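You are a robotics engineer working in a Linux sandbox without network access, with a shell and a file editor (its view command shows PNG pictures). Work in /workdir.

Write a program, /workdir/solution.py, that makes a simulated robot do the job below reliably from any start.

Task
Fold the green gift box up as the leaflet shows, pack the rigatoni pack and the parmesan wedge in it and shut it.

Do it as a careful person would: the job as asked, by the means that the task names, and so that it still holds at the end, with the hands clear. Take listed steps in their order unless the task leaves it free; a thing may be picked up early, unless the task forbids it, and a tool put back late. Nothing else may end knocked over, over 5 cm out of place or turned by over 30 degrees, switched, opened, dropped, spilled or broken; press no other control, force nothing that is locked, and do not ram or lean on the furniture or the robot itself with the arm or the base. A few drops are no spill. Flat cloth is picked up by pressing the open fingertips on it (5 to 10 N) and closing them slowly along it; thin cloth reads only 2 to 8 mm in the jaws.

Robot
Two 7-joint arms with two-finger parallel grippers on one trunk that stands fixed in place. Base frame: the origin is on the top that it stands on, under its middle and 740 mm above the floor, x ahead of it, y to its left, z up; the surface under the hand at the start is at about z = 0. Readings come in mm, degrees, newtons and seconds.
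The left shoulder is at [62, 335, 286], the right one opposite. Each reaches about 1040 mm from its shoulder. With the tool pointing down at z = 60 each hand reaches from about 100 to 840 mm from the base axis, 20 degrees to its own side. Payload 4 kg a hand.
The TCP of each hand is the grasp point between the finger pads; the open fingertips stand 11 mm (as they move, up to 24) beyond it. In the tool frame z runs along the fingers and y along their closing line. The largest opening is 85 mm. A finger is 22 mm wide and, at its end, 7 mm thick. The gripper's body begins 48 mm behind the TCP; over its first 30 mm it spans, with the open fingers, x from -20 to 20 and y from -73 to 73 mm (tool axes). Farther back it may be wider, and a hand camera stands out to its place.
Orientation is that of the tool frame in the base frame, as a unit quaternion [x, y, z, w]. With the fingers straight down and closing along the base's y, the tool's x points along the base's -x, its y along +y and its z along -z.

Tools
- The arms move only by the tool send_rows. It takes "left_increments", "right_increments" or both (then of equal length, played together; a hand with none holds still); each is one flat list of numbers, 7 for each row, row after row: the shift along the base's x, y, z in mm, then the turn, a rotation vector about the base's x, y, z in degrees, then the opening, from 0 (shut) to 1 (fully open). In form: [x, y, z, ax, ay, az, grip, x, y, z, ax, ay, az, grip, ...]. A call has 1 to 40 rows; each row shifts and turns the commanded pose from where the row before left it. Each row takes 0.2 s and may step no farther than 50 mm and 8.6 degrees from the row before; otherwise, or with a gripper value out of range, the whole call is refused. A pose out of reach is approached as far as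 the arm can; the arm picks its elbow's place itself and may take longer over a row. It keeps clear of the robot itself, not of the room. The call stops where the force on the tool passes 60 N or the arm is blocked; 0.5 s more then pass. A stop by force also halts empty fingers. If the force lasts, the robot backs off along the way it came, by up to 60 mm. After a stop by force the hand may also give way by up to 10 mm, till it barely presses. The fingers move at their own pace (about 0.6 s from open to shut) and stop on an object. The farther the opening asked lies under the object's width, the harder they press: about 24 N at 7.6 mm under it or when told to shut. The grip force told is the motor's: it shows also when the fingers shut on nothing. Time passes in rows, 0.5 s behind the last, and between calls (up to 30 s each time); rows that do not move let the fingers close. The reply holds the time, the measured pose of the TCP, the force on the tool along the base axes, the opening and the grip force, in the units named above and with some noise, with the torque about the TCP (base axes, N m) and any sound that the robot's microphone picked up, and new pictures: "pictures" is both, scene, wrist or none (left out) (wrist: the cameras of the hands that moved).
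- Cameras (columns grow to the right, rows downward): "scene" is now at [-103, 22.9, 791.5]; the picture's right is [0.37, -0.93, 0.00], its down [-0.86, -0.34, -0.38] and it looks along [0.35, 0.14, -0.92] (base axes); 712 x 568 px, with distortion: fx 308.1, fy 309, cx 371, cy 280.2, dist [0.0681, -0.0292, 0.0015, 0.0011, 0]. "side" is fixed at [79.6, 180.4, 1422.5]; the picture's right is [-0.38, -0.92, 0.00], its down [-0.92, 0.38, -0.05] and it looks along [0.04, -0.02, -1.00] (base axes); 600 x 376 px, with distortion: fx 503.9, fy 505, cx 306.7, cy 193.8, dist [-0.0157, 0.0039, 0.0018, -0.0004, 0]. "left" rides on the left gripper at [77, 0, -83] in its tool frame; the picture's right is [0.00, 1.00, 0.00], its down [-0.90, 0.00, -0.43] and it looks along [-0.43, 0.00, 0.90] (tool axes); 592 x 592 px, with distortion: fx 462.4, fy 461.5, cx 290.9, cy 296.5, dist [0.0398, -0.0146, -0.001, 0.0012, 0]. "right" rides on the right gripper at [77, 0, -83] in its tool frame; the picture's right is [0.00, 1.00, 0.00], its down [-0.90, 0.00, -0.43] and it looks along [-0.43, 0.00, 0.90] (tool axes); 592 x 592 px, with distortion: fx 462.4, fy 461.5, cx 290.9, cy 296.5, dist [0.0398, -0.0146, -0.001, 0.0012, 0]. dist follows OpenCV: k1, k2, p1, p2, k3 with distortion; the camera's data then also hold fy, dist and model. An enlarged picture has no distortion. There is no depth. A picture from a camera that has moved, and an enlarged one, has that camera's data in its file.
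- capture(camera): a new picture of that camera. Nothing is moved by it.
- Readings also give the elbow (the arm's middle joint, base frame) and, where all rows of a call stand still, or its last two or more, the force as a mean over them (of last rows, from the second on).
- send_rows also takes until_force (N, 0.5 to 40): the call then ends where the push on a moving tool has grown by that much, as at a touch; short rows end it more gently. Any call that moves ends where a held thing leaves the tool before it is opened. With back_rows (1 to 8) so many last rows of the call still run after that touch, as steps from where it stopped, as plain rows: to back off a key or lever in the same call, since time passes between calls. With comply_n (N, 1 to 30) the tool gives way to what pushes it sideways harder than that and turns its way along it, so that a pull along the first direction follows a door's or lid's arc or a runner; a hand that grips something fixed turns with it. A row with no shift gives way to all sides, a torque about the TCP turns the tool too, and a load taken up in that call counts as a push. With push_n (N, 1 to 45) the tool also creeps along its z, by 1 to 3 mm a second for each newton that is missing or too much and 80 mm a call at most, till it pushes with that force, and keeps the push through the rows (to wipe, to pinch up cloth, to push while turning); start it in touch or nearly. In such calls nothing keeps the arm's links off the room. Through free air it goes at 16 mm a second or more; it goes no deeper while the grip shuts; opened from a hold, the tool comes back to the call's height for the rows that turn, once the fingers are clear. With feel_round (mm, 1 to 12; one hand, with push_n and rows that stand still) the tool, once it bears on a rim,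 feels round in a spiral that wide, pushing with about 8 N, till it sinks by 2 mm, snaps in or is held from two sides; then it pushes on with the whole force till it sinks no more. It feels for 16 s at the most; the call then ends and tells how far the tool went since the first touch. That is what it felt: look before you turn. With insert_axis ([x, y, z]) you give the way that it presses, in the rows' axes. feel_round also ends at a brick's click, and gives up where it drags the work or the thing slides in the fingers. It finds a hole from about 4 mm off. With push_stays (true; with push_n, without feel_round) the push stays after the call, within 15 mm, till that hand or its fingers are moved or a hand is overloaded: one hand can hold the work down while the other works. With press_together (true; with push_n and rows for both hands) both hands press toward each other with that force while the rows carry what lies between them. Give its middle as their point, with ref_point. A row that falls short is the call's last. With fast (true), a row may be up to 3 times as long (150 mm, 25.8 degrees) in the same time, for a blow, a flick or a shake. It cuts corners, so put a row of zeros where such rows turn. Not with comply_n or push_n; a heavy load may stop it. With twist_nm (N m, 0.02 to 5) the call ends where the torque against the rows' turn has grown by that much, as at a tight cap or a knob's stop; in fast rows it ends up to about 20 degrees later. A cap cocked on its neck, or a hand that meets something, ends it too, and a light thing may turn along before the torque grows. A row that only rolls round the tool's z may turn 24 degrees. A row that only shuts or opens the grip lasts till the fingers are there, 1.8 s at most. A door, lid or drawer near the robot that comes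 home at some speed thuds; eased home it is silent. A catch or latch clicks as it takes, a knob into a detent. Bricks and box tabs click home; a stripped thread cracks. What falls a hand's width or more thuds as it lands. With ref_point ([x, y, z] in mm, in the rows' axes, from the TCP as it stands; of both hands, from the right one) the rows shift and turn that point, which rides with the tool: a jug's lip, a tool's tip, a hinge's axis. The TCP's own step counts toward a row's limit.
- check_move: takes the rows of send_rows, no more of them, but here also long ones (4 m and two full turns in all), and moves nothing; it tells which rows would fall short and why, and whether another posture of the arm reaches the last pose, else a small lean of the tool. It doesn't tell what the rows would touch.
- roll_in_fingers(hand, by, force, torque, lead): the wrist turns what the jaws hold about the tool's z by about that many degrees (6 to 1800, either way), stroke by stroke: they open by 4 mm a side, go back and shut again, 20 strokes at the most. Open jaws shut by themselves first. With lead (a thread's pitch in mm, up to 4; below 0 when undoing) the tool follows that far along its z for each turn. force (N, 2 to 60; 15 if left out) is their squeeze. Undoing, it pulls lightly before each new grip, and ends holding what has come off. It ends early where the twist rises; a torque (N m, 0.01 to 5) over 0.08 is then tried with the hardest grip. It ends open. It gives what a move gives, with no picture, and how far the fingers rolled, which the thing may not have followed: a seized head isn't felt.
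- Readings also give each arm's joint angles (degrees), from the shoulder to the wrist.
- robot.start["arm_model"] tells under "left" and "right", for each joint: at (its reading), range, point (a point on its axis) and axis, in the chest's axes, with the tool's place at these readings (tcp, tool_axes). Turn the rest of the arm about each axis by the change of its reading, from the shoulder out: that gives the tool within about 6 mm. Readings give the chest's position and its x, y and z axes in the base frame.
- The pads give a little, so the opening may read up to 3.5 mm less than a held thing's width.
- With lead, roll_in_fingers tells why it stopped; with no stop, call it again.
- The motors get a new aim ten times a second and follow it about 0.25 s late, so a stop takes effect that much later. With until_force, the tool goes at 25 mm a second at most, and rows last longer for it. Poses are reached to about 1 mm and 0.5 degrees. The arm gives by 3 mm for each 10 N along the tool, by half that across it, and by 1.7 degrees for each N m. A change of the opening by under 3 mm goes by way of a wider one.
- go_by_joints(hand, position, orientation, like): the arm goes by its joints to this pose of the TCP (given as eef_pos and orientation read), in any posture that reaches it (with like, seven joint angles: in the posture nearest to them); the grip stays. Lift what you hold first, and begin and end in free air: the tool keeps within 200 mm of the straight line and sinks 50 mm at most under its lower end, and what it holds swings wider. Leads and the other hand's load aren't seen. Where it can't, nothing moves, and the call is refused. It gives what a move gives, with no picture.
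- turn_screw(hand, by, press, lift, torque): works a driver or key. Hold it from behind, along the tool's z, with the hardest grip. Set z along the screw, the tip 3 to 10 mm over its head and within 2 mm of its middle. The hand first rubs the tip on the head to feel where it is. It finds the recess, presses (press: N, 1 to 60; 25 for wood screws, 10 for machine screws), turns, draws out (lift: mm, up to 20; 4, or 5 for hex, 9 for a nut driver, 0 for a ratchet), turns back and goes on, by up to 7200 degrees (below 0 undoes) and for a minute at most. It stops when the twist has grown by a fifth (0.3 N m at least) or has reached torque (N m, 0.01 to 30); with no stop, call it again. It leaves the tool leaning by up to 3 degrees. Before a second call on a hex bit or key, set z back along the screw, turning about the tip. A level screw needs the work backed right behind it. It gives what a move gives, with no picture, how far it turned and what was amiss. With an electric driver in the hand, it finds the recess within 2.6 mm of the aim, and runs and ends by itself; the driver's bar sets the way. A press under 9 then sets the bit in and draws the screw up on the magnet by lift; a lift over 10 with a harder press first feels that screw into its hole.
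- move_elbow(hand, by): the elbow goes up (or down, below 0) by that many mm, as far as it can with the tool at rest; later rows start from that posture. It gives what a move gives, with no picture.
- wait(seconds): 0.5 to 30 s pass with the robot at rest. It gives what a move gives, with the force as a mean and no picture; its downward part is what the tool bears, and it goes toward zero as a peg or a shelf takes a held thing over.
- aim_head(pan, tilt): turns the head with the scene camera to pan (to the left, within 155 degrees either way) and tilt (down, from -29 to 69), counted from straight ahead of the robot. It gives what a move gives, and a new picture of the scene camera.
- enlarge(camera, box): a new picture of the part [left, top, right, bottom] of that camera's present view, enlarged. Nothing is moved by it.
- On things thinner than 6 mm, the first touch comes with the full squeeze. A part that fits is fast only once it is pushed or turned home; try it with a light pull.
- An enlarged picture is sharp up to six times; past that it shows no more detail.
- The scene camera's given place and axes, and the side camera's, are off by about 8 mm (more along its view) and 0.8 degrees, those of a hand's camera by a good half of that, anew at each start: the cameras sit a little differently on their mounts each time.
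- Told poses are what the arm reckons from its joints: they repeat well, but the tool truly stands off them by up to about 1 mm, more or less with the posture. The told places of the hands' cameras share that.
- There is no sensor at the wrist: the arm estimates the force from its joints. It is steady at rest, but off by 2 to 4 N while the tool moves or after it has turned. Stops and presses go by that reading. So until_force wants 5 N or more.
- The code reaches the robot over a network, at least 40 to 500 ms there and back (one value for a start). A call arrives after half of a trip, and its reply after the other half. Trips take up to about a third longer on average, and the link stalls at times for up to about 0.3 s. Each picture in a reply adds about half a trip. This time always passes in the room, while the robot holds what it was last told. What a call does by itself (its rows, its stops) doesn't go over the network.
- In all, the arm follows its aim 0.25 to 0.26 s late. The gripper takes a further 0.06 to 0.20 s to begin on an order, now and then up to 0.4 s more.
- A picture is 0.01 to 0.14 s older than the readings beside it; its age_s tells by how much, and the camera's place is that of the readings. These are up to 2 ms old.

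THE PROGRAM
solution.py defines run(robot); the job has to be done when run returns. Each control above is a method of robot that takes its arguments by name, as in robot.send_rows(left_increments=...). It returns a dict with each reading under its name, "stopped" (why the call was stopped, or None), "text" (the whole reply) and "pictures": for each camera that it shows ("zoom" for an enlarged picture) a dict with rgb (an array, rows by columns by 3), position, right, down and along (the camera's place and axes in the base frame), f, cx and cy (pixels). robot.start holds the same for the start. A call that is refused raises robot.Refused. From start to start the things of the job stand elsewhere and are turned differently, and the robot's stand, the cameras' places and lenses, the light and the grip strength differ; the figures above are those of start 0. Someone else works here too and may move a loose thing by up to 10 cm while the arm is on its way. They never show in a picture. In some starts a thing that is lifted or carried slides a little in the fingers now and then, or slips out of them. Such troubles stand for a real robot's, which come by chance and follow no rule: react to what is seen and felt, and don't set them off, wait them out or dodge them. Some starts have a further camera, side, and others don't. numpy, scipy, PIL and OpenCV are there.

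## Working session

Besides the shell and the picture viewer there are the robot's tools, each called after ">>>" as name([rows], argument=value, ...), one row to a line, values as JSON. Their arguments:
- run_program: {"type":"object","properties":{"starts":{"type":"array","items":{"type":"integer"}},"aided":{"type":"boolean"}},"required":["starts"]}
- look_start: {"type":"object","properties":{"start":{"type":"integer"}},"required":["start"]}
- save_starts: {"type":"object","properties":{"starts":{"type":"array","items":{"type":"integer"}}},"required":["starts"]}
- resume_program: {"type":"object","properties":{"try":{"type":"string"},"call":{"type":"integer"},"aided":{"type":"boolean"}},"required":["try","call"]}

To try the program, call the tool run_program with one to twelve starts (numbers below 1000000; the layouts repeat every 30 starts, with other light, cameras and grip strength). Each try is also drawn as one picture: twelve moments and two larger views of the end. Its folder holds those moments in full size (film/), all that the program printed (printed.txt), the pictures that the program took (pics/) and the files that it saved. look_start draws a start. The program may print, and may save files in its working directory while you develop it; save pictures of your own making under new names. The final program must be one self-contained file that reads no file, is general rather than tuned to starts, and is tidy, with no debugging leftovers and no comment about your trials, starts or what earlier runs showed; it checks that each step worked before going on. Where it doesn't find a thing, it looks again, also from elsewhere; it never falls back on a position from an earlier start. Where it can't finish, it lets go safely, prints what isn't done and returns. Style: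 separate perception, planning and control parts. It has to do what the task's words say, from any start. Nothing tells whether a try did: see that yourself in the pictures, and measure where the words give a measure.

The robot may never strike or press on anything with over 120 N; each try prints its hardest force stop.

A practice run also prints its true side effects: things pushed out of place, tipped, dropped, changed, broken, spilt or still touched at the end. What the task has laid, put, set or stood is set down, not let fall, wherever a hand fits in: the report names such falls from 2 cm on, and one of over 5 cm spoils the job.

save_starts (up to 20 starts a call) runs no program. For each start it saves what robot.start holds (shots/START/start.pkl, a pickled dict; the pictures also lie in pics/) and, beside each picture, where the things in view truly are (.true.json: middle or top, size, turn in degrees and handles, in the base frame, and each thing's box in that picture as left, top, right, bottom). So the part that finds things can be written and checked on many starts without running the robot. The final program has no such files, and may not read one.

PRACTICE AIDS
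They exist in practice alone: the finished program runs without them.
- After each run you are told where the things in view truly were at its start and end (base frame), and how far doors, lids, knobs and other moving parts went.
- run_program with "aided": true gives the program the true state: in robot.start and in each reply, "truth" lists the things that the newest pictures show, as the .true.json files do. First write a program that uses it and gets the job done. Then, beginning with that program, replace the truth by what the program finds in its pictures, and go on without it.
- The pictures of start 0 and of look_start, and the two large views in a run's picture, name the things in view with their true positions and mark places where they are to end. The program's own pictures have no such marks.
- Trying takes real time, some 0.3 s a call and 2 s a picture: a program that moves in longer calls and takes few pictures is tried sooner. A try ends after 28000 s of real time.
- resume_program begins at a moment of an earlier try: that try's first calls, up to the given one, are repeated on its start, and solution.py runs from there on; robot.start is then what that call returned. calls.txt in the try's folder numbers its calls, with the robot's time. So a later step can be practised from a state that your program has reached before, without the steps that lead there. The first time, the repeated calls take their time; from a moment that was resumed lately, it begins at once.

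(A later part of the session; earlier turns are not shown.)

>>> run_program(starts=[82,88,72,73,74,60,69,80,81,84,86,68])

```text
start 82: the program ran to its end; ended at 1114 s after 422 calls; force stops 0; side effects: none; picture: runs/062_start82/film.png
truly, at the start (base frame, mm): green gift box middle [135.0, 137.0, 2.0], turned -108.0 degrees; rigatoni pack middle [195.0, 451.0, 10.0], turned -147.0 degrees; green gift box inside top [139.0, 136.0, 3.0], turned -108.0 degrees; parmesan wedge middle [144.0, -143.0, 9.0], turned 147.0 degrees; leaflet middle [533.0, 152.0, 133.0], turned -90.0 degrees; green gift box tuck flap middle [373.0, 62.0, 2.0], turned to -0.0 degrees (shut 90.0, open 0.0); green gift box lid middle [297.0, 86.0, 2.0], turned to -0.0 degrees (shut 90.0, open 0.0); green gift box right lid wing middle [267.0, -9.0, 2.0], turned to 0.0 degrees (shut 90.0, open 0.0); green gift box left lid wing middle [327.0, 182.0, 2.0], turned to 0.0 degrees (shut 90.0, open 0.0); green gift box back wall middle [217.0, 111.0, 2.0], turned to -0.0 degrees (shut 90.0, open 0.0); green gift box right back ear middle [182.0, 8.0, 2.0], turned to 0.0 degrees (shut 90.0, open 0.0); green gift box left back ear middle [248.0, 216.0, 2.0], turned to 0.0 degrees (shut 90.0, open 0.0); green gift box left inner wall middle [192.0, 318.0, 2.0], turned to 0.0 degrees (shut 90.0, open 0.0); green gift box left wall top middle [182.0, 285.0, 2.0], turned to 0.0 degrees (shut 90.0, open 0.0); green gift box right outer wall middle [99.0, 23.0, 2.0], turned to -0.0 degrees (shut 90.0, open 0.0); green gift box right wall top middle [88.0, -10.0, 2.0], turned to 0.0 degrees (shut 90.0, open 0.0)
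truly, at the end (base frame, mm): green gift box middle [295.0, -1.0, 2.0], turned -89.0 degrees; rigatoni pack middle [297.0, -5.0, 13.0], turned 91.0 degrees; green gift box inside top [299.0, -1.0, 3.0], turned -89.0 degrees; parmesan wedge middle [299.0, 9.0, 31.0], turned 91.0 degrees; green gift box left wall top middle [294.0, 84.0, 65.0], turned to 80.5 degrees (shut 90.0, open 0.0); green gift box right wall top middle [296.0, -86.0, 65.0], turned to 79.7 degrees (shut 90.0, open 0.0); green gift box left outer wall middle [293.0, 87.0, 33.0], turned to 89.6 degrees (shut 90.0, open 0.0); green gift box left inner wall middle [294.0, 80.0, 35.0], turned to 98.8 degrees (shut 90.0, open 0.0); green gift box left lid wing middle [295.0, 74.0, 39.0], turned to 94.6 degrees (shut 90.0, open 0.0); green gift box left front ear middle [263.0, 83.0, 32.0], turned to 89.5 degrees (shut 90.0, open 0.0); green gift box left back ear middle [323.0, 84.0, 31.0], turned to 89.5 degrees (shut 90.0, open 0.0); green gift box right outer wall middle [296.0, -90.0, 33.0], turned to 89.6 degrees (shut 90.0, open 0.0); green gift box right lid wing middle [297.0, -76.0, 39.0], turned to 94.4 degrees (shut 90.0, open 0.0); green gift box right inner wall middle [296.0, -83.0, 35.0], turned to 99.6 degrees (shut 90.0, open 0.0); green gift box right front ear middle [266.0, -87.0, 32.0], turned to 89.5 degrees (shut 90.0, open 0.0); green gift box right back ear middle [326.0, -86.0, 31.0], turned to 89.5 degrees (shut 90.0, open 0.0)
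truly, parts that move: green gift box tuck flap turns from 90 (shut) to 0 (open) degrees: -0 at the start, -7.5 to 118.2 on the way, 88.3 at the end; green gift box lid turns from 90 (shut) to 0 (open) degrees: -0 at the start, -45.3 to 91.3 on the way, 91.3 at the end; green gift box right lid wing turns from 90 (shut) to 0 (open) degrees: 0 at the start, 0 to 158.4 on the way, 94.4 at the end; green gift box left lid wing turns from 90 (shut) to 0 (open) degrees: 0 at the start, -7.8 to 158.8 on the way, 94.6 at the end; green gift box back wall turns from 90 (shut) to 0 (open) degrees: -0 at the start, -0.1 to 148.3 on the way, 91.2 at the end; green gift box right back ear turns from 90 (shut) to 0 (open) degrees: 0 at the start, -28.1 to 145.3 on the way, 89.5 at the end; green gift box left back ear turns from 90 (shut) to 0 (open) degrees: 0 at the start, -28.1 to 145.6 on the way, 89.5 at the end; green gift box left inner wall turns from 90 (shut) to 0 (open) degrees: 0 at the start, 0 to 139 on the way, 98.8 at the end
done 421

start 88: the program ran to its end; ended at 1292 s after 464 calls; force stops 1, the hardest at 60 N; side effects: none; picture: runs/062_start88/film.png
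truly, at the start (base frame, mm): green gift box middle [91.0, -164.0, 2.0], turned -76.0 degrees; rigatoni pack middle [400.0, 57.0, 10.0], turned -6.0 degrees; green gift box inside top [95.0, -163.0, 3.0], turned -76.0 degrees; parmesan wedge middle [254.0, -401.0, 9.0], turned -39.0 degrees; leaflet middle [531.0, -246.0, 133.0], turned -89.0 degrees; green gift box tuck flap middle [334.0, -104.0, 2.0], turned to -0.0 degrees (shut 90.0, open 0.0); green gift box lid middle [256.0, -123.0, 2.0], turned to -0.0 degrees (shut 90.0, open 0.0); green gift box left lid wing middle [232.0, -26.0, 2.0], turned to 0.0 degrees (shut 90.0, open 0.0); green gift box right lid wing middle [280.0, -221.0, 2.0], turned to 0.0 degrees (shut 90.0, open 0.0)
truly, at the end (base frame, mm): green gift box middle [295.0, -2.0, 2.0], turned -91.0 degrees; rigatoni pack middle [298.0, -3.0, 13.0], turned 89.0 degrees; green gift box inside top [299.0, -2.0, 3.0], turned -91.0 degrees; parmesan wedge middle [301.0, 18.0, 31.0], turned 89.0 degrees; green gift box left wall top middle [296.0, 84.0, 65.0], turned to 80.3 degrees (shut 90.0, open 0.0); green gift box right wall top middle [294.0, -87.0, 65.0], turned to 79.0 degrees (shut 90.0, open 0.0); green gift box left outer wall middle [296.0, 87.0, 33.0], turned to 89.6 degrees (shut 90.0, open 0.0); green gift box left inner wall middle [296.0, 80.0, 35.0], turned to 99.0 degrees (shut 90.0, open 0.0); green gift box left front ear middle [266.0, 84.0, 32.0], turned to 89.5 degrees (shut 90.0, open 0.0); green gift box left lid wing middle [297.0, 73.0, 39.0], turned to 95.3 degrees (shut 90.0, open 0.0); green gift box right outer wall middle [294.0, -90.0, 33.0], turned to 89.7 degrees (shut 90.0, open 0.0); green gift box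 left back ear middle [326.0, 83.0, 31.0], turned to 89.5 degrees (shut 90.0, open 0.0); green gift box right lid wing middle [296.0, -77.0, 39.0], turned to 94.1 degrees (shut 90.0, open 0.0); green gift box right inner wall middle [294.0, -83.0, 35.0], turned to 100.2 degrees (shut 90.0, open 0.0); green gift box right front ear middle [264.0, -86.0, 32.0], turned to 89.5 degrees (shut 90.0, open 0.0); green gift box right back ear middle [324.0, -87.0, 31.0], turned to 89.5 degrees (shut 90.0, open 0.0)
truly, parts that move: green gift box tuck flap turns from 90 (shut) to 0 (open) degrees: -0 at the start, -6.2 to 128.8 on the way, 87.9 at the end; green gift box lid turns from 90 (shut) to 0 (open) degrees: -0 at the start, -42.6 to 91.8 on the way, 91.7 at the end; green gift box left lid wing turns from 90 (shut) to 0 (open) degrees: 0 at the start, 0 to 159.7 on the way, 95.3 at the end; green gift box right lid wing turns from 90 (shut) to 0 (open) degrees: 0 at the start, -1.4 to 158.4 on the way, 94.1 at the end; green gift box left back ear turns from 90 (shut) to 0 (open) degrees: 0 at the start, -28.9 to 149.9 on the way, 89.5 at the end; green gift box left inner wall turns from 90 (shut) to 0 (open) degrees: 0 at the start, 0 to 134.8 on the way, 99 at the end; green gift box left wall top turns from 90 (shut) to 0 (open) degrees: 0 at the start, 0 to 81.6 on the way, 80.3 at the end; green gift box left outer wall turns from 90 (shut) to 0 (open) degrees: -0 at the start, -0.1 to 90.5 on the way, 89.6 at the end
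roll the right wall: stopped in row 6 (left hand): the force on the tool passed its limit at 60 N (the readings are from after the stop); the commanded pose is now the measured one
done 463

start 72: the program ran to its end; ended at 1174 s after 436 calls; force stops 0; side effects: none; picture: runs/062_start72/film.png
truly, at the start (base frame, mm): green gift box middle [128.0, 131.0, 2.0], turned -108.0 degrees; rigatoni pack middle [298.0, 370.0, 10.0], turned -100.0 degrees; green gift box inside top [132.0, 130.0, 3.0], turned -108.0 degrees; parmesan wedge middle [367.0, -130.0, 9.0], turned 98.0 degrees; green gift box tuck flap middle [366.0, 53.0, 2.0], turned to -0.0 degrees (shut 90.0, open 0.0); leaflet middle [505.0, 181.0, 133.0], turned -89.0 degrees; green gift box lid middle [290.0, 78.0, 2.0], turned to -0.0 degrees (shut 90.0, open 0.0); green gift box right lid wing middle [258.0, -17.0, 2.0], turned to 0.0 degrees (shut 90.0, open 0.0); green gift box left lid wing middle [321.0, 173.0, 2.0], turned to 0.0 degrees (shut 90.0, open 0.0); green gift box back wall middle [210.0, 104.0, 2.0], turned to -0.0 degrees (shut 90.0, open 0.0); green gift box right back ear middle [174.0, 1.0, 2.0], turned to 0.0 degrees (shut 90.0, open 0.0); green gift box left back ear middle [242.0, 208.0, 2.0], turned to 0.0 degrees (shut 90.0, open 0.0); green gift box right outer wall middle [91.0, 17.0, 2.0], turned to -0.0 degrees (shut 90.0, open 0.0); green gift box left outer wall middle [166.0, 245.0, 2.0], turned to -0.0 degrees (shut 90.0, open 0.0); green gift box right wall top middle [80.0, -16.0, 2.0], turned to 0.0 degrees (shut 90.0, open 0.0); green gift box left wall top middle [177.0, 278.0, 2.0], turned to 0.0 degrees (shut 90.0, open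 0.0)
truly, at the end (base frame, mm): green gift box middle [301.0, -2.0, 2.0], turned -91.0 degrees; rigatoni pack middle [305.0, -4.0, 13.0], turned 88.0 degrees; green gift box inside top [305.0, -2.0, 3.0], turned -91.0 degrees; parmesan wedge middle [306.0, 7.0, 31.0], turned 89.0 degrees; green gift box left wall top middle [302.0, 83.0, 65.0], turned to 81.3 degrees (shut 90.0, open 0.0); green gift box right wall top middle [300.0, -87.0, 65.0], turned to 78.6 degrees (shut 90.0, open 0.0); green gift box left outer wall middle [302.0, 86.0, 33.0], turned to 89.6 degrees (shut 90.0, open 0.0); green gift box left front ear middle [271.0, 83.0, 32.0], turned to 89.5 degrees (shut 90.0, open 0.0); green gift box left inner wall middle [301.0, 79.0, 35.0], turned to 98.0 degrees (shut 90.0, open 0.0); green gift box left lid wing middle [303.0, 73.0, 39.0], turned to 94.8 degrees (shut 90.0, open 0.0); green gift box left back ear middle [331.0, 83.0, 31.0], turned to 89.5 degrees (shut 90.0, open 0.0); green gift box right outer wall middle [300.0, -91.0, 33.0], turned to 89.7 degrees (shut 90.0, open 0.0); green gift box right lid wing middle [301.0, -78.0, 39.0], turned to 94.1 degrees (shut 90.0, open 0.0); green gift box right inner wall middle [300.0, -84.0, 35.0], turned to 100.7 degrees (shut 90.0, open 0.0); green gift box right front ear middle [269.0, -87.0, 32.0], turned to 89.5 degrees (shut 90.0, open 0.0); green gift box right back ear middle [329.0, -88.0, 31.0], turned to 89.5 degrees (shut 90.0, open 0.0)
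truly, parts that move: green gift box tuck flap turns from 90 (shut) to 0 (open) degrees: -0 at the start, -6.8 to 120 on the way, 88.3 at the end; green gift box lid turns from 90 (shut) to 0 (open) degrees: -0 at the start, -43.4 to 91.3 on the way, 91.3 at the end; green gift box right lid wing turns from 90 (shut) to 0 (open) degrees: 0 at the start, 0 to 158.6 on the way, 94.1 at the end; green gift box left lid wing turns from 90 (shut) to 0 (open) degrees: 0 at the start, -1.5 to 159.4 on the way, 94.8 at the end; green gift box back wall turns from 90 (shut) to 0 (open) degrees: -0 at the start, -0.1 to 149.4 on the way, 91.2 at the end; green gift box right back ear turns from 90 (shut) to 0 (open) degrees: 0 at the start, -32.7 to 148.5 on the way, 89.5 at the end; green gift box left back ear turns from 90 (shut) to 0 (open) degrees: 0 at the start, -32.7 to 146.3 on the way, 89.5 at the end; green gift box right outer wall turns from 90 (shut) to 0 (open) degrees: -0 at the start, -0.1 to 90.4 on the way, 89.7 at the end
done 435

start 73: the program ran to its end; ended at 1162 s after 453 calls; force stops 0; side effects: none; picture: runs/062_start73/film.png
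truly, at the start (base frame, mm): green gift box middle [123.0, 89.0, 2.0], turned -87.0 degrees; rigatoni pack middle [312.0, 318.0, 10.0], turned -93.0 degrees; green gift box inside top [127.0, 89.0, 3.0], turned -87.0 degrees; parmesan wedge middle [240.0, -366.0, 9.0], turned -131.0 degrees; leaflet middle [504.0, 54.0, 133.0], turned -88.0 degrees; green gift box right lid wing middle [297.0, -2.0, 2.0], turned to 0.0 degrees (shut 90.0, open 0.0); green gift box tuck flap middle [372.0, 102.0, 2.0], turned to -0.0 degrees (shut 90.0, open 0.0); green gift box left lid wing middle [287.0, 198.0, 2.0], turned to 0.0 degrees (shut 90.0, open 0.0); green gift box lid middle [292.0, 98.0, 2.0], turned to -0.0 degrees (shut 90.0, open 0.0); green gift box right back ear middle [212.0, -15.0, 2.0], turned to 0.0 degrees (shut 90.0, open 0.0); green gift box back wall middle [208.0, 93.0, 2.0], turned to -0.0 degrees (shut 90.0, open 0.0); green gift box left back ear middle [201.0, 202.0, 2.0], turned to 0.0 degrees (shut 90.0, open 0.0); green gift box right inner wall middle [132.0, -100.0, 2.0], turned to 0.0 degrees (shut 90.0, open 0.0); green gift box right wall top middle [130.0, -66.0, 2.0], turned to 0.0 degrees (shut 90.0, open 0.0); green gift box right outer wall middle [129.0, -31.0, 2.0], turned to -0.0 degrees (shut 90.0, open 0.0)
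truly, at the end (base frame, mm): green gift box middle [296.0, -3.0, 2.0], turned -90.0 degrees; rigatoni pack middle [297.0, -1.0, 13.0], turned -89.0 degrees; green gift box inside top [300.0, -3.0, 3.0], turned -90.0 degrees; parmesan wedge middle [298.0, -13.0, 31.0], turned -89.0 degrees; green gift box left wall top middle [295.0, 82.0, 65.0], turned to 79.5 degrees (shut 90.0, open 0.0); green gift box right wall top middle [296.0, -88.0, 65.0], turned to 80.5 degrees (shut 90.0, open 0.0); green gift box left outer wall middle [295.0, 86.0, 33.0], turned to 89.6 degrees (shut 90.0, open 0.0); green gift box left inner wall middle [295.0, 78.0, 35.0], turned to 99.7 degrees (shut 90.0, open 0.0); green gift box left lid wing middle [296.0, 72.0, 39.0], turned to 94.4 degrees (shut 90.0, open 0.0); green gift box left front ear middle [265.0, 82.0, 32.0], turned to 89.5 degrees (shut 90.0, open 0.0); green gift box left back ear middle [325.0, 82.0, 31.0], turned to 89.5 degrees (shut 90.0, open 0.0); green gift box right outer wall middle [296.0, -91.0, 33.0], turned to 89.6 degrees (shut 90.0, open 0.0); green gift box right lid wing middle [297.0, -78.0, 39.0], turned to 94.0 degrees (shut 90.0, open 0.0); green gift box right inner wall middle [296.0, -84.0, 35.0], turned to 98.8 degrees (shut 90.0, open 0.0); green gift box right front ear middle [266.0, -88.0, 32.0], turned to 89.5 degrees (shut 90.0, open 0.0); green gift box right back ear middle [326.0, -88.0, 31.0], turned to 89.5 degrees (shut 90.0, open 0.0)
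truly, parts that move: green gift box right lid wing turns from 90 (shut) to 0 (open) degrees: 0 at the start, 0 to 158.2 on the way, 94 at the end; green gift box tuck flap turns from 90 (shut) to 0 (open) degrees: -0 at the start, -6.4 to 117.6 on the way, 88.3 at the end; green gift box left lid wing turns from 90 (shut) to 0 (open) degrees: 0 at the start, -0.2 to 158.2 on the way, 94.4 at the end; green gift box lid turns from 90 (shut) to 0 (open) degrees: -0 at the start, -45.2 to 91.3 on the way, 91.3 at the end; green gift box right back ear turns from 90 (shut) to 0 (open) degrees: 0 at the start, -34 to 146.4 on the way, 89.5 at the end; green gift box back wall turns from 90 (shut) to 0 (open) degrees: -0 at the start, -0.1 to 149.7 on the way, 91.2 at the end; green gift box left back ear turns from 90 (shut) to 0 (open) degrees: 0 at the start, -34 to 143.4 on the way, 89.5 at the end; green gift box right inner wall turns from 90 (shut) to 0 (open) degrees: 0 at the start, 0 to 138.4 on the way, 98.8 at the end
fold the right ears: it found no way there; nothing moved
stand the walls upright: it found no way there; nothing moved
done 452

start 74: the program ran to its end; ended at 1166 s after 463 calls; force stops 0; side effects: none; picture: runs/062_start74/film.png
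truly, at the start (base frame, mm): green gift box middle [102.0, 167.0, 2.0], turned -126.0 degrees; rigatoni pack middle [324.0, 333.0, 10.0], turned -68.0 degrees; green gift box inside top [105.0, 164.0, 3.0], turned -126.0 degrees; parmesan wedge middle [221.0, -122.0, 9.0], turned 177.0 degrees; leaflet middle [506.0, 81.0, 133.0], turned -83.0 degrees; green gift box tuck flap middle [304.0, 21.0, 2.0], turned to -0.0 degrees (shut 90.0, open 0.0); green gift box lid middle [239.0, 68.0, 2.0], turned to -0.0 degrees (shut 90.0, open 0.0); green gift box left lid wing middle [298.0, 149.0, 2.0], turned to 0.0 degrees (shut 90.0, open 0.0); green gift box right lid wing middle [181.0, -14.0, 2.0], turned to 0.0 degrees (shut 90.0, open 0.0); green gift box back wall middle [171.0, 117.0, 2.0], turned to -0.0 degrees (shut 90.0, open 0.0); green gift box left back ear middle [234.0, 206.0, 2.0], turned to 0.0 degrees (shut 90.0, open 0.0); green gift box left inner wall middle [212.0, 320.0, 2.0], turned to 0.0 degrees (shut 90.0, open 0.0); green gift box right back ear middle [107.0, 29.0, 2.0], turned to 0.0 degrees (shut 90.0, open 0.0); green gift box left wall top middle [192.0, 292.0, 2.0], turned to 0.0 degrees (shut 90.0, open 0.0)
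truly, at the end (base frame, mm): green gift box middle [295.0, -1.0, 2.0], turned -90.0 degrees; rigatoni pack middle [299.0, -3.0, 13.0], turned -89.0 degrees; green gift box inside top [299.0, -1.0, 3.0], turned -90.0 degrees; parmesan wedge middle [298.0, 9.0, 31.0], turned 91.0 degrees; green gift box left wall top middle [295.0, 84.0, 65.0], turned to 79.7 degrees (shut 90.0, open 0.0); green gift box right wall top middle [294.0, -86.0, 65.0], turned to 78.7 degrees (shut 90.0, open 0.0); green gift box left outer wall middle [295.0, 87.0, 33.0], turned to 89.6 degrees (shut 90.0, open 0.0); green gift box left inner wall middle [295.0, 80.0, 35.0], turned to 99.6 degrees (shut 90.0, open 0.0); green gift box left front ear middle [265.0, 84.0, 32.0], turned to 89.5 degrees (shut 90.0, open 0.0); green gift box left lid wing middle [296.0, 74.0, 39.0], turned to 95.7 degrees (shut 90.0, open 0.0); green gift box left back ear middle [325.0, 84.0, 31.0], turned to 89.5 degrees (shut 90.0, open 0.0); green gift box right outer wall middle [294.0, -89.0, 33.0], turned to 89.7 degrees (shut 90.0, open 0.0); green gift box right lid wing middle [295.0, -76.0, 39.0], turned to 94.5 degrees (shut 90.0, open 0.0); green gift box right inner wall middle [294.0, -82.0, 35.0], turned to 100.5 degrees (shut 90.0, open 0.0); green gift box right front ear middle [263.0, -86.0, 32.0], turned to 89.5 degrees (shut 90.0, open 0.0); green gift box right back ear middle [324.0, -86.0, 31.0], turned to 89.5 degrees (shut 90.0, open 0.0)
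truly, parts that move: green gift box tuck flap turns from 90 (shut) to 0 (open) degrees: -0 at the start, -7 to 119.6 on the way, 88.3 at the end; green gift box lid turns from 90 (shut) to 0 (open) degrees: -0 at the start, -42.6 to 91.3 on the way, 91.3 at the end; green gift box left lid wing turns from 90 (shut) to 0 (open) degrees: 0 at the start, -1.5 to 161.2 on the way, 95.7 at the end; green gift box right lid wing turns from 90 (shut) to 0 (open) degrees: 0 at the start, 0 to 159.2 on the way, 94.5 at the end; green gift box back wall turns from 90 (shut) to 0 (open) degrees: -0 at the start, -0.1 to 148.2 on the way, 91.2 at the end; green gift box left back ear turns from 90 (shut) to 0 (open) degrees: 0 at the start, -27.8 to 144.9 on the way, 89.5 at the end; green gift box left inner wall turns from 90 (shut) to 0 (open) degrees: 0 at the start, 0 to 139.8 on the way, 99.6 at the end; green gift box right back ear turns from 90 (shut) to 0 (open) degrees: 0 at the start, -27.8 to 147.8 on the way, 89.5 at the end
done 462

start 60: the program ran to its end; ended at 1177 s after 430 calls; force stops 0; side effects: none; picture: runs/062_start60/film.png
truly, at the start (base frame, mm): green gift box middle [137.0, 143.0, 2.0], turned -119.0 degrees; rigatoni pack middle [251.0, 497.0, 10.0], turned -178.0 degrees; green gift box inside top [140.0, 141.0, 3.0], turned -119.0 degrees; parmesan wedge middle [159.0, -188.0, 9.0], turned -145.0 degrees; leaflet middle [501.0, 77.0, 133.0], turned -87.0 degrees; green gift box tuck flap middle [356.0, 24.0, 2.0], turned to -0.0 degrees (shut 90.0, open 0.0); green gift box lid middle [285.0, 62.0, 2.0], turned to -0.0 degrees (shut 90.0, open 0.0); green gift box left lid wing middle [333.0, 150.0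, 2.0], turned to 0.0 degrees (shut 90.0, open 0.0); green gift box right lid wing middle [237.0, -26.0, 2.0], turned to 0.0 degrees (shut 90.0, open 0.0); green gift box back wall middle [212.0, 102.0, 2.0], turned to -0.0 degrees (shut 90.0, open 0.0); green gift box left back ear middle [262.0, 198.0, 2.0], turned to 0.0 degrees (shut 90.0, open 0.0); green gift box right back ear middle [158.0, 8.0, 2.0], turned to 0.0 degrees (shut 90.0, open 0.0); green gift box left outer wall middle [194.0, 249.0, 2.0], turned to -0.0 degrees (shut 90.0, open 0.0); green gift box left wall top middle [211.0, 279.0, 2.0], turned to 0.0 degrees (shut 90.0, open 0.0); green gift box left inner wall middle [227.0, 309.0, 2.0], turned to 0.0 degrees (shut 90.0, open 0.0); green gift box right outer wall middle [79.0, 38.0, 2.0], turned to -0.0 degrees (shut 90.0, open 0.0)
truly, at the end (base frame, mm): green gift box middle [301.0, -1.0, 2.0], turned -91.0 degrees; rigatoni pack middle [305.0, -4.0, 13.0], turned 89.0 degrees; green gift box inside top [305.0, -1.0, 3.0], turned -91.0 degrees; parmesan wedge middle [306.0, -12.0, 31.0], turned -91.0 degrees; green gift box left wall top middle [302.0, 84.0, 65.0], turned to 80.5 degrees (shut 90.0, open 0.0); green gift box right wall top middle [299.0, -86.0, 65.0], turned to 78.8 degrees (shut 90.0, open 0.0); green gift box left outer wall middle [302.0, 88.0, 33.0], turned to 89.6 degrees (shut 90.0, open 0.0); green gift box left front ear middle [271.0, 85.0, 32.0], turned to 89.5 degrees (shut 90.0, open 0.0); green gift box left inner wall middle [302.0, 81.0, 35.0], turned to 98.8 degrees (shut 90.0, open 0.0); green gift box left lid wing middle [303.0, 74.0, 39.0], turned to 95.2 degrees (shut 90.0, open 0.0); green gift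 box left back ear middle [331.0, 84.0, 31.0], turned to 89.5 degrees (shut 90.0, open 0.0); green gift box right outer wall middle [299.0, -89.0, 33.0], turned to 89.7 degrees (shut 90.0, open 0.0); green gift box right inner wall middle [299.0, -82.0, 35.0], turned to 100.4 degrees (shut 90.0, open 0.0); green gift box right lid wing middle [301.0, -76.0, 39.0], turned to 95.0 degrees (shut 90.0, open 0.0); green gift box right front ear middle [269.0, -85.0, 32.0], turned to 89.5 degrees (shut 90.0, open 0.0); green gift box right back ear middle [329.0, -86.0, 31.0], turned to 89.5 degrees (shut 90.0, open 0.0)
truly, parts that move: green gift box tuck flap turns from 90 (shut) to 0 (open) degrees: -0 at the start, -6.9 to 121.8 on the way, 88.3 at the end; green gift box lid turns from 90 (shut) to 0 (open) degrees: -0 at the start, -42 to 91.3 on the way, 91.3 at the end; green gift box left lid wing turns from 90 (shut) to 0 (open) degrees: 0 at the start, -1.3 to 159.9 on the way, 95.2 at the end; green gift box right lid wing turns from 90 (shut) to 0 (open) degrees: 0 at the start, 0 to 159.4 on the way, 95 at the end; green gift box back wall turns from 90 (shut) to 0 (open) degrees: -0 at the start, -0.1 to 148.1 on the way, 91.2 at the end; green gift box left back ear turns from 90 (shut) to 0 (open) degrees: 0 at the start, -27.8 to 146.9 on the way, 89.5 at the end; green gift box right back ear turns from 90 (shut) to 0 (open) degrees: 0 at the start, -27.8 to 150.2 on the way, 89.5 at the end; green gift box left outer wall turns from 90 (shut) to 0 (open) degrees: -0 at the start, -4.5 to 90.5 on the way, 89.6 at the end
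done 429

start 69: the program ran to its end; ended at 1342 s after 469 calls; force stops 0; side effects: none; picture: runs/062_start69/film.png
truly, at the start (base frame, mm): green gift box middle [107.0, -149.0, 2.0], turned -86.0 degrees; rigatoni pack middle [154.0, 175.0, 10.0], turned -40.0 degrees; green gift box inside top [111.0, -149.0, 3.0], turned -86.0 degrees; parmesan wedge middle [382.0, -307.0, 9.0], turned 172.0 degrees; leaflet middle [508.0, 29.0, 133.0], turned -93.0 degrees; green gift box tuck flap middle [356.0, -133.0, 2.0], turned to -0.0 degrees (shut 90.0, open 0.0); green gift box lid middle [276.0, -138.0, 2.0], turned to -0.0 degrees (shut 90.0, open 0.0); green gift box left lid wing middle [270.0, -38.0, 2.0], turned to 0.0 degrees (shut 90.0, open 0.0); green gift box right lid wing middle [283.0, -238.0, 2.0], turned to 0.0 degrees (shut 90.0, open 0.0); green gift box back wall middle [192.0, -144.0, 2.0], turned to -0.0 degrees (shut 90.0, open 0.0); green gift box left back ear middle [184.0, -35.0, 2.0], turned to 0.0 degrees (shut 90.0, open 0.0)
truly, at the end (base frame, mm): green gift box middle [302.0, -1.0, 2.0], turned -89.0 degrees; rigatoni pack middle [307.0, -3.0, 13.0], turned 91.0 degrees; green gift box inside top [306.0, -1.0, 3.0], turned -89.0 degrees; parmesan wedge middle [306.0, 16.0, 31.0], turned 89.0 degrees; green gift box left wall top middle [302.0, 84.0, 65.0], turned to 79.2 degrees (shut 90.0, open 0.0); green gift box right wall top middle [303.0, -86.0, 65.0], turned to 78.6 degrees (shut 90.0, open 0.0); green gift box left outer wall middle [302.0, 88.0, 33.0], turned to 89.7 degrees (shut 90.0, open 0.0); green gift box left front ear middle [271.0, 84.0, 32.0], turned to 89.5 degrees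 (shut 90.0, open 0.0); green gift box left inner wall middle [302.0, 81.0, 35.0], turned to 100.0 degrees (shut 90.0, open 0.0); green gift box left lid wing middle [303.0, 74.0, 39.0], turned to 94.6 degrees (shut 90.0, open 0.0); green gift box left back ear middle [331.0, 85.0, 31.0], turned to 89.5 degrees (shut 90.0, open 0.0); green gift box right outer wall middle [303.0, -89.0, 33.0], turned to 89.7 degrees (shut 90.0, open 0.0); green gift box right front ear middle [273.0, -86.0, 32.0], turned to 89.5 degrees (shut 90.0, open 0.0); green gift box right lid wing middle [304.0, -76.0, 39.0], turned to 94.6 degrees (shut 90.0, open 0.0); green gift box right inner wall middle [303.0, -82.0, 35.0], turned to 100.6 degrees (shut 90.0, open 0.0); green gift box right back ear middle [333.0, -86.0, 31.0], turned to 89.5 degrees (shut 90.0, open 0.0)
truly, parts that move: green gift box tuck flap turns from 90 (shut) to 0 (open) degrees: -0 at the start, -8.1 to 116.6 on the way, 88.3 at the end; green gift box lid turns from 90 (shut) to 0 (open) degrees: -0 at the start, -42.5 to 91.4 on the way, 91.3 at the end; green gift box left lid wing turns from 90 (shut) to 0 (open) degrees: 0 at the start, 0 to 158.7 on the way, 94.6 at the end; green gift box right lid wing turns from 90 (shut) to 0 (open) degrees: 0 at the start, -1.4 to 158.9 on the way, 94.6 at the end; green gift box back wall turns from 90 (shut) to 0 (open) degrees: -0 at the start, -0.1 to 148.1 on the way, 91.2 at the end; green gift box left back ear turns from 90 (shut) to 0 (open) degrees: 0 at the start, -27.8 to 148.5 on the way, 89.5 at the end; green gift box left inner wall turns from 90 (shut) to 0 (open) degrees: 0 at the start, 0 to 138.1 on the way, 100 at the end; green gift box left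 wall top turns from 90 (shut) to 0 (open) degrees: 0 at the start, 0 to 80.9 on the way, 79.2 at the end
done 468

start 80: the program ran to its end; ended at 1210 s after 477 calls; force stops 0; side effects: none; picture: runs/062_start80/film.png
truly, at the start (base frame, mm): green gift box middle [35.0, 166.0, 2.0], turned -63.0 degrees; rigatoni pack middle [206.0, 456.0, 10.0], turned 115.0 degrees; green gift box inside top [39.0, 168.0, 3.0], turned -63.0 degrees; parmesan wedge middle [304.0, -52.0, 9.0], turned -62.0 degrees; leaflet middle [472.0, 250.0, 133.0], turned -89.0 degrees; green gift box right lid wing middle [232.0, 154.0, 2.0], turned to 0.0 degrees (shut 90.0, open 0.0); green gift box right back ear middle [159.0, 108.0, 2.0], turned to 0.0 degrees (shut 90.0, open 0.0); green gift box right inner wall middle [121.0, -2.0, 2.0], turned to 0.0 degrees (shut 90.0, open 0.0); green gift box right wall top middle [105.0, 28.0, 2.0], turned to 0.0 degrees (shut 90.0, open 0.0); green gift box tuck flap middle [257.0, 280.0, 2.0], turned to -0.0 degrees (shut 90.0, open 0.0); green gift box right outer wall middle [89.0, 59.0, 2.0], turned to -0.0 degrees (shut 90.0, open 0.0); green gift box lid middle [186.0, 243.0, 2.0], turned to -0.0 degrees (shut 90.0, open 0.0)
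truly, at the end (base frame, mm): green gift box middle [291.0, -1.0, 2.0], turned -91.0 degrees; rigatoni pack middle [286.0, -1.0, 13.0], turned -91.0 degrees; green gift box inside top [295.0, -1.0, 3.0], turned -91.0 degrees; parmesan wedge middle [292.0, -11.0, 31.0], turned -92.0 degrees; green gift box left wall top middle [292.0, 85.0, 65.0], turned to 85.0 degrees (shut 90.0, open 0.0); green gift box right wall top middle [290.0, -86.0, 65.0], turned to 77.8 degrees (shut 90.0, open 0.0); green gift box left outer wall middle [292.0, 88.0, 33.0], turned to 89.6 degrees (shut 90.0, open 0.0); green gift box left front ear middle [261.0, 85.0, 32.0], turned to 89.5 degrees (shut 90.0, open 0.0); green gift box left lid wing middle [294.0, 74.0, 39.0], turned to 95.5 degrees (shut 90.0, open 0.0); green gift box left inner wall middle [292.0, 81.0, 34.0], turned to 94.3 degrees (shut 90.0, open 0.0); green gift box left back ear middle [322.0, 84.0, 31.0], turned to 89.5 degrees (shut 90.0, open 0.0); leaflet middle [472.0, 250.0, 133.0], turned -89.0 degrees; green gift box right outer wall middle [290.0, -89.0, 33.0], turned to 89.7 degrees (shut 90.0, open 0.0); green gift box right inner wall middle [290.0, -82.0, 35.0], turned to 101.4 degrees (shut 90.0, open 0.0); green gift box right lid wing middle [292.0, -76.0, 39.0], turned to 94.5 degrees (shut 90.0, open 0.0); green gift box right front ear middle [259.0, -85.0, 32.0], turned to 89.5 degrees (shut 90.0, open 0.0)
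truly, parts that move: green gift box right lid wing turns from 90 (shut) to 0 (open) degrees: 0 at the start, 0 to 159.4 on the way, 94.5 at the end; green gift box right back ear turns from 90 (shut) to 0 (open) degrees: 0 at the start, -30.6 to 146.2 on the way, 89.5 at the end; green gift box right inner wall turns from 90 (shut) to 0 (open) degrees: 0 at the start, 0 to 138.3 on the way, 101.4 at the end; green gift box right wall top turns from 90 (shut) to 0 (open) degrees: 0 at the start, -0.8 to 80.2 on the way, 77.8 at the end; green gift box tuck flap turns from 90 (shut) to 0 (open) degrees: -0 at the start, -5.5 to 122.3 on the way, 87.4 at the end; green gift box right outer wall turns from 90 (shut) to 0 (open) degrees: -0 at the start, -4.8 to 90.5 on the way, 89.7 at the end; green gift box lid turns from 90 (shut) to 0 (open) degrees: -0 at the start, -43.1 to 92.2 on the way, 92.1 at the end; green gift box back wall turns from 90 (shut) to 0 (open) degrees: -0 at the start, -0.1 to 148.9 on the way, 90.4 at the end
done 476

start 81: the program ran to its end; ended at 1194 s after 455 calls; force stops 0; side effects: none; picture: runs/062_start81/film.png
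truly, at the start (base frame, mm): green gift box middle [152.0, 156.0, 2.0], turned -59.0 degrees; rigatoni pack middle [409.0, 495.0, 10.0], turned 40.0 degrees; green gift box inside top [155.0, 158.0, 3.0], turned -59.0 degrees; parmesan wedge middle [381.0, -88.0, 9.0], turned 97.0 degrees; leaflet middle [527.0, 166.0, 133.0], turned -91.0 degrees; green gift box right back ear middle [279.0, 105.0, 2.0], turned to 0.0 degrees (shut 90.0, open 0.0); green gift box right lid wing middle [349.0, 156.0, 2.0], turned to 0.0 degrees (shut 90.0, open 0.0); green gift box right inner wall middle [248.0, -7.0, 2.0], turned to 0.0 degrees (shut 90.0, open 0.0); green gift box right wall top middle [231.0, 23.0, 2.0], turned to 0.0 degrees (shut 90.0, open 0.0); green gift box right outer wall middle [213.0, 52.0, 2.0], turned to -0.0 degrees (shut 90.0, open 0.0); green gift box lid middle [297.0, 242.0, 2.0], turned to -0.0 degrees (shut 90.0, open 0.0); green gift box back wall middle [225.0, 199.0, 2.0], turned to -0.0 degrees (shut 90.0, open 0.0); green gift box right front ear middle [135.0, 19.0, 2.0], turned to -0.0 degrees (shut 90.0, open 0.0); green gift box tuck flap middle [366.0, 283.0, 2.0], turned to -0.0 degrees (shut 90.0, open 0.0); green gift box left lid wing middle [246.0, 328.0, 2.0], turned to 0.0 degrees (shut 90.0, open 0.0); green gift box front wall middle [78.0, 112.0, 2.0], turned to 0.0 degrees (shut 90.0, open 0.0)
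truly, at the end (base frame, mm): green gift box middle [301.0, -2.0, 2.0], turned -91.0 degrees; rigatoni pack middle [302.0, -3.0, 13.0], turned 89.0 degrees; green gift box inside top [305.0, -2.0, 3.0], turned -91.0 degrees; parmesan wedge middle [305.0, 5.0, 31.0], turned 88.0 degrees; green gift box left wall top middle [302.0, 83.0, 65.0], turned to 82.7 degrees (shut 90.0, open 0.0); green gift box right wall top middle [300.0, -87.0, 65.0], turned to 77.8 degrees (shut 90.0, open 0.0); green gift box left outer wall middle [302.0, 87.0, 33.0], turned to 89.6 degrees (shut 90.0, open 0.0); green gift box left front ear middle [272.0, 84.0, 32.0], turned to 89.5 degrees (shut 90.0, open 0.0); green gift box left lid wing middle [303.0, 73.0, 39.0], turned to 95.1 degrees (shut 90.0, open 0.0); green gift box left inner wall middle [302.0, 79.0, 34.0], turned to 96.6 degrees (shut 90.0, open 0.0); green gift box left back ear middle [332.0, 83.0, 31.0], turned to 89.5 degrees (shut 90.0, open 0.0); green gift box right outer wall middle [300.0, -90.0, 33.0], turned to 89.7 degrees (shut 90.0, open 0.0); green gift box right lid wing middle [301.0, -77.0, 39.0], turned to 94.3 degrees (shut 90.0, open 0.0); green gift box right inner wall middle [300.0, -83.0, 35.0], turned to 101.4 degrees (shut 90.0, open 0.0); green gift box right front ear middle [269.0, -87.0, 32.0], turned to 89.5 degrees (shut 90.0, open 0.0); green gift box right back ear middle [329.0, -87.0, 31.0], turned to 89.5 degrees (shut 90.0, open 0.0)
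truly, parts that move: green gift box right back ear turns from 90 (shut) to 0 (open) degrees: 0 at the start, -28.6 to 144.4 on the way, 89.5 at the end; green gift box right lid wing turns from 90 (shut) to 0 (open) degrees: 0 at the start, -1.5 to 158.8 on the way, 94.3 at the end; green gift box right inner wall turns from 90 (shut) to 0 (open) degrees: 0 at the start, 0 to 139.4 on the way, 101.4 at the end; green gift box right wall top turns from 90 (shut) to 0 (open) degrees: 0 at the start, -0.7 to 80.4 on the way, 77.8 at the end; green gift box right outer wall turns from 90 (shut) to 0 (open) degrees: -0 at the start, -5.2 to 90.5 on the way, 89.7 at the end; green gift box lid turns from 90 (shut) to 0 (open) degrees: -0 at the start, -42.8 to 91.3 on the way, 91.3 at the end; green gift box back wall turns from 90 (shut) to 0 (open) degrees: -0 at the start, -0.1 to 148.4 on the way, 91.2 at the end; green gift box right front ear turns from 90 (shut) to 0 (open) degrees: -0 at the start, -31.3 to 149.8 on the way, 89.5 at the end
done 454

start 84: the program ran to its end; ended at 1298 s after 449 calls; force stops 0; side effects: none; picture: runs/062_start84/film.png
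truly, at the start (base frame, mm): green gift box middle [48.0, 167.0, 2.0], turned -58.0 degrees; rigatoni pack middle [318.0, 478.0, 10.0], turned 77.0 degrees; green gift box inside top [51.0, 169.0, 3.0], turned -58.0 degrees; parmesan wedge middle [306.0, -4.0, 9.0], turned 88.0 degrees; leaflet middle [468.0, 176.0, 133.0], turned -85.0 degrees; green gift box right lid wing middle [245.0, 171.0, 2.0], turned to 0.0 degrees (shut 90.0, open 0.0); green gift box right back ear middle [177.0, 119.0, 2.0], turned to 0.0 degrees (shut 90.0, open 0.0); green gift box right inner wall middle [148.0, 6.0, 2.0], turned to 0.0 degrees (shut 90.0, open 0.0); green gift box right wall top middle [130.0, 35.0, 2.0], turned to 0.0 degrees (shut 90.0, open 0.0); green gift box right outer wall middle [111.0, 65.0, 2.0], turned to -0.0 degrees (shut 90.0, open 0.0); green gift box tuck flap middle [260.0, 298.0, 2.0], turned to -0.0 degrees (shut 90.0, open 0.0); green gift box lid middle [192.0, 256.0, 2.0], turned to -0.0 degrees (shut 90.0, open 0.0); green gift box back wall middle [120.0, 212.0, 2.0], turned to -0.0 degrees (shut 90.0, open 0.0); green gift box right front ear middle [34.0, 30.0, 2.0], turned to -0.0 degrees (shut 90.0, open 0.0)
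truly, at the end (base frame, mm): green gift box middle [281.0, 0.0, 2.0], turned -92.0 degrees; rigatoni pack middle [283.0, 0.0, 13.0], turned -91.0 degrees; green gift box inside top [285.0, 0.0, 3.0], turned -92.0 degrees; parmesan wedge middle [286.0, 16.0, 31.0], turned 88.0 degrees; green gift box left wall top middle [284.0, 85.0, 65.0], turned to 84.1 degrees (shut 90.0, open 0.0); green gift box right wall top middle [278.0, -85.0, 65.0], turned to 79.4 degrees (shut 90.0, open 0.0); green gift box left outer wall middle [284.0, 89.0, 33.0], turned to 89.6 degrees (shut 90.0, open 0.0); green gift box left lid wing middle [285.0, 75.0, 39.0], turned to 94.9 degrees (shut 90.0, open 0.0); green gift box left inner wall middle [284.0, 81.0, 34.0], turned to 95.2 degrees (shut 90.0, open 0.0); green gift box left front ear middle [254.0, 86.0, 32.0], turned to 89.5 degrees (shut 90.0, open 0.0); green gift box left back ear middle [314.0, 84.0, 31.0], turned to 89.5 degrees (shut 90.0, open 0.0); green gift box right outer wall middle [278.0, -88.0, 33.0], turned to 89.7 degrees (shut 90.0, open 0.0); leaflet middle [477.0, 165.0, 133.0], turned -85.0 degrees; green gift box right lid wing middle [280.0, -75.0, 39.0], turned to 94.7 degrees (shut 90.0, open 0.0); green gift box right inner wall middle [278.0, -81.0, 35.0], turned to 99.8 degrees (shut 90.0, open 0.0); green gift box right back ear middle [308.0, -86.0, 31.0], turned to 89.5 degrees (shut 90.0, open 0.0)
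truly, parts that move: green gift box right lid wing turns from 90 (shut) to 0 (open) degrees: 0 at the start, -11.7 to 158.7 on the way, 94.7 at the end; green gift box right back ear turns from 90 (shut) to 0 (open) degrees: 0 at the start, -27.1 to 146.3 on the way, 89.5 at the end; green gift box right inner wall turns from 90 (shut) to 0 (open) degrees: 0 at the start, 0 to 137.7 on the way, 99.8 at the end; green gift box right wall top turns from 90 (shut) to 0 (open) degrees: 0 at the start, -0.8 to 81.6 on the way, 79.4 at the end; green gift box right outer wall turns from 90 (shut) to 0 (open) degrees: -0 at the start, -5.5 to 90.4 on the way, 89.7 at the end; green gift box tuck flap turns from 90 (shut) to 0 (open) degrees: -0 at the start, -8.4 to 119.8 on the way, 88.2 at the end; green gift box lid turns from 90 (shut) to 0 (open) degrees: -0 at the start, -41.1 to 91.5 on the way, 91.4 at the end; green gift box back wall turns from 90 (shut) to 0 (open) degrees: -0 at the start, -0.1 to 147.5 on the way, 91.1 at the end
done 448

start 86: the program ran to its end; ended at 1242 s after 476 calls; force stops 0; side effects: none; picture: runs/062_start86/film.png
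truly, at the start (base frame, mm): green gift box middle [65.0, -173.0, 2.0], turned -86.0 degrees; rigatoni pack middle [395.0, 155.0, 10.0], turned 17.0 degrees; green gift box inside top [69.0, -173.0, 3.0], turned -86.0 degrees; parmesan wedge middle [262.0, -402.0, 9.0], turned 26.0 degrees; leaflet middle [505.0, -201.0, 133.0], turned -85.0 degrees; green gift box tuck flap middle [314.0, -154.0, 2.0], turned to -0.0 degrees (shut 90.0, open 0.0); green gift box left lid wing middle [227.0, -60.0, 2.0], turned to 0.0 degrees (shut 90.0, open 0.0); green gift box lid middle [234.0, -160.0, 2.0], turned to -0.0 degrees (shut 90.0, open 0.0); green gift box right lid wing middle [242.0, -260.0, 2.0], turned to 0.0 degrees (shut 90.0, open 0.0)
truly, at the end (base frame, mm): green gift box middle [294.0, -1.0, 2.0], turned -90.0 degrees; rigatoni pack middle [299.0, -2.0, 13.0], turned 91.0 degrees; green gift box inside top [298.0, -1.0, 3.0], turned -90.0 degrees; parmesan wedge middle [301.0, 18.0, 31.0], turned 90.0 degrees; green gift box left wall top middle [294.0, 84.0, 65.0], turned to 80.4 degrees (shut 90.0, open 0.0); green gift box right wall top middle [293.0, -86.0, 65.0], turned to 78.0 degrees (shut 90.0, open 0.0); green gift box left outer wall middle [294.0, 87.0, 33.0], turned to 89.6 degrees (shut 90.0, open 0.0); green gift box left lid wing middle [295.0, 74.0, 39.0], turned to 94.1 degrees (shut 90.0, open 0.0); green gift box left inner wall middle [294.0, 80.0, 35.0], turned to 98.8 degrees (shut 90.0, open 0.0); green gift box left front ear middle [263.0, 84.0, 32.0], turned to 89.5 degrees (shut 90.0, open 0.0); green gift box right outer wall middle [293.0, -90.0, 33.0], turned to 89.7 degrees (shut 90.0, open 0.0); green gift box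 left back ear middle [323.0, 84.0, 31.0], turned to 89.5 degrees (shut 90.0, open 0.0); green gift box right inner wall middle [293.0, -83.0, 35.0], turned to 101.2 degrees (shut 90.0, open 0.0); green gift box right lid wing middle [295.0, -76.0, 39.0], turned to 94.7 degrees (shut 90.0, open 0.0); green gift box right front ear middle [263.0, -86.0, 32.0], turned to 89.5 degrees (shut 90.0, open 0.0); green gift box right back ear middle [323.0, -86.0, 31.0], turned to 89.5 degrees (shut 90.0, open 0.0)
truly, parts that move: green gift box tuck flap turns from 90 (shut) to 0 (open) degrees: -0 at the start, -6.7 to 119.3 on the way, 88.3 at the end; green gift box left lid wing turns from 90 (shut) to 0 (open) degrees: 0 at the start, 0 to 158.1 on the way, 94.1 at the end; green gift box lid turns from 90 (shut) to 0 (open) degrees: -0 at the start, -42.8 to 91.3 on the way, 91.3 at the end; green gift box right lid wing turns from 90 (shut) to 0 (open) degrees: 0 at the start, -1.4 to 159.5 on the way, 94.7 at the end; green gift box left inner wall turns from 90 (shut) to 0 (open) degrees: 0 at the start, -0.1 to 139.3 on the way, 98.8 at the end; green gift box left back ear turns from 90 (shut) to 0 (open) degrees: 0 at the start, -31.7 to 147.6 on the way, 89.5 at the end; green gift box left wall top turns from 90 (shut) to 0 (open) degrees: 0 at the start, 0 to 81.9 on the way, 80.4 at the end; green gift box left outer wall turns from 90 (shut) to 0 (open) degrees: -0 at the start, -0.1 to 90.5 on the way, 89.6 at the end
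take the rigatoni pack out of the blank's way: stopped in row 12 (left hand): the arm was blocked (upper arm on something outside); the commanded pose is now the measured one
take the rigatoni pack out of the blank's way: stopped in row 4 (left hand): the arm was blocked (upper arm on something outside); the commanded pose is now the measured one
done 475

start 68: the program ran to its end; ended at 1333 s after 485 calls; force stops 1, the hardest at 60 N; side effects: none; picture: runs/062_start68/film.png
truly, at the start (base frame, mm): green gift box middle [38.0, 162.0, 2.0], turned -101.0 degrees; rigatoni pack middle [192.0, 416.0, 10.0], turned 119.0 degrees; green gift box inside top [41.0, 162.0, 3.0], turned -101.0 degrees; parmesan wedge middle [143.0, -113.0, 9.0], turned -157.0 degrees; leaflet middle [466.0, 205.0, 133.0], turned -88.0 degrees; green gift box tuck flap middle [282.0, 113.0, 2.0], turned to -0.0 degrees (shut 90.0, open 0.0); green gift box right lid wing middle [184.0, 31.0, 2.0], turned to 0.0 degrees (shut 90.0, open 0.0); green gift box lid middle [204.0, 129.0, 2.0], turned to -0.0 degrees (shut 90.0, open 0.0); green gift box left lid wing middle [224.0, 227.0, 2.0], turned to 0.0 degrees (shut 90.0, open 0.0); green gift box right back ear middle [98.0, 39.0, 2.0], turned to 0.0 degrees (shut 90.0, open 0.0); green gift box back wall middle [122.0, 145.0, 2.0], turned to -0.0 degrees (shut 90.0, open 0.0); green gift box left back ear middle [141.0, 252.0, 2.0], turned to 0.0 degrees (shut 90.0, open 0.0)
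truly, at the end (base frame, mm): green gift box middle [280.0, -1.0, 2.0], turned -89.0 degrees; rigatoni pack middle [281.0, -2.0, 13.0], turned 91.0 degrees; green gift box inside top [284.0, -1.0, 3.0], turned -89.0 degrees; parmesan wedge middle [283.0, -10.0, 31.0], turned -88.0 degrees; green gift box left wall top middle [278.0, 84.0, 65.0], turned to 80.3 degrees (shut 90.0, open 0.0); green gift box right wall top middle [282.0, -86.0, 65.0], turned to 79.1 degrees (shut 90.0, open 0.0); green gift box left outer wall middle [278.0, 87.0, 33.0], turned to 89.6 degrees (shut 90.0, open 0.0); green gift box left lid wing middle [279.0, 74.0, 39.0], turned to 94.2 degrees (shut 90.0, open 0.0); green gift box left inner wall middle [278.0, 80.0, 35.0], turned to 98.9 degrees (shut 90.0, open 0.0); green gift box left back ear middle [307.0, 85.0, 31.0], turned to 89.5 degrees (shut 90.0, open 0.0); green gift box left front ear middle [247.0, 83.0, 32.0], turned to 89.5 degrees (shut 90.0, open 0.0); green gift box right outer wall middle [282.0, -90.0, 33.0], turned to 89.7 degrees (shut 90.0, open 0.0); leaflet middle [478.0, 204.0, 133.0], turned -86.0 degrees; green gift box right lid wing middle [283.0, -76.0, 39.0], turned to 94.6 degrees (shut 90.0, open 0.0); green gift box right inner wall middle [282.0, -83.0, 35.0], turned to 100.1 degrees (shut 90.0, open 0.0); green gift box right front ear middle [251.0, -87.0, 32.0], turned to 89.5 degrees (shut 90.0, open 0.0)
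truly, parts that move: green gift box tuck flap turns from 90 (shut) to 0 (open) degrees: -0 at the start, -7.5 to 120 on the way, 88.3 at the end; green gift box right lid wing turns from 90 (shut) to 0 (open) degrees: 0 at the start, 0 to 158.8 on the way, 94.6 at the end; green gift box lid turns from 90 (shut) to 0 (open) degrees: -0 at the start, -42 to 91.3 on the way, 91.3 at the end; green gift box left lid wing turns from 90 (shut) to 0 (open) degrees: 0 at the start, -0.7 to 158.8 on the way, 94.2 at the end; green gift box right back ear turns from 90 (shut) to 0 (open) degrees: 0 at the start, -27.8 to 148.4 on the way, 89.5 at the end; green gift box back wall turns from 90 (shut) to 0 (open) degrees: -0 at the start, -0.1 to 148.2 on the way, 91.2 at the end; green gift box left back ear turns from 90 (shut) to 0 (open) degrees: 0 at the start, -27.8 to 150 on the way, 89.5 at the end; green gift box left outer wall turns from 90 (shut) to 0 (open) degrees: -0 at the start, -6.5 to 90.5 on the way, 89.6 at the end
fold the left ears: stopped in row 4 (left hand): the force on the tool passed its limit at 60 N (the readings are from after the stop); the commanded pose is now the measured one
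done 484
```

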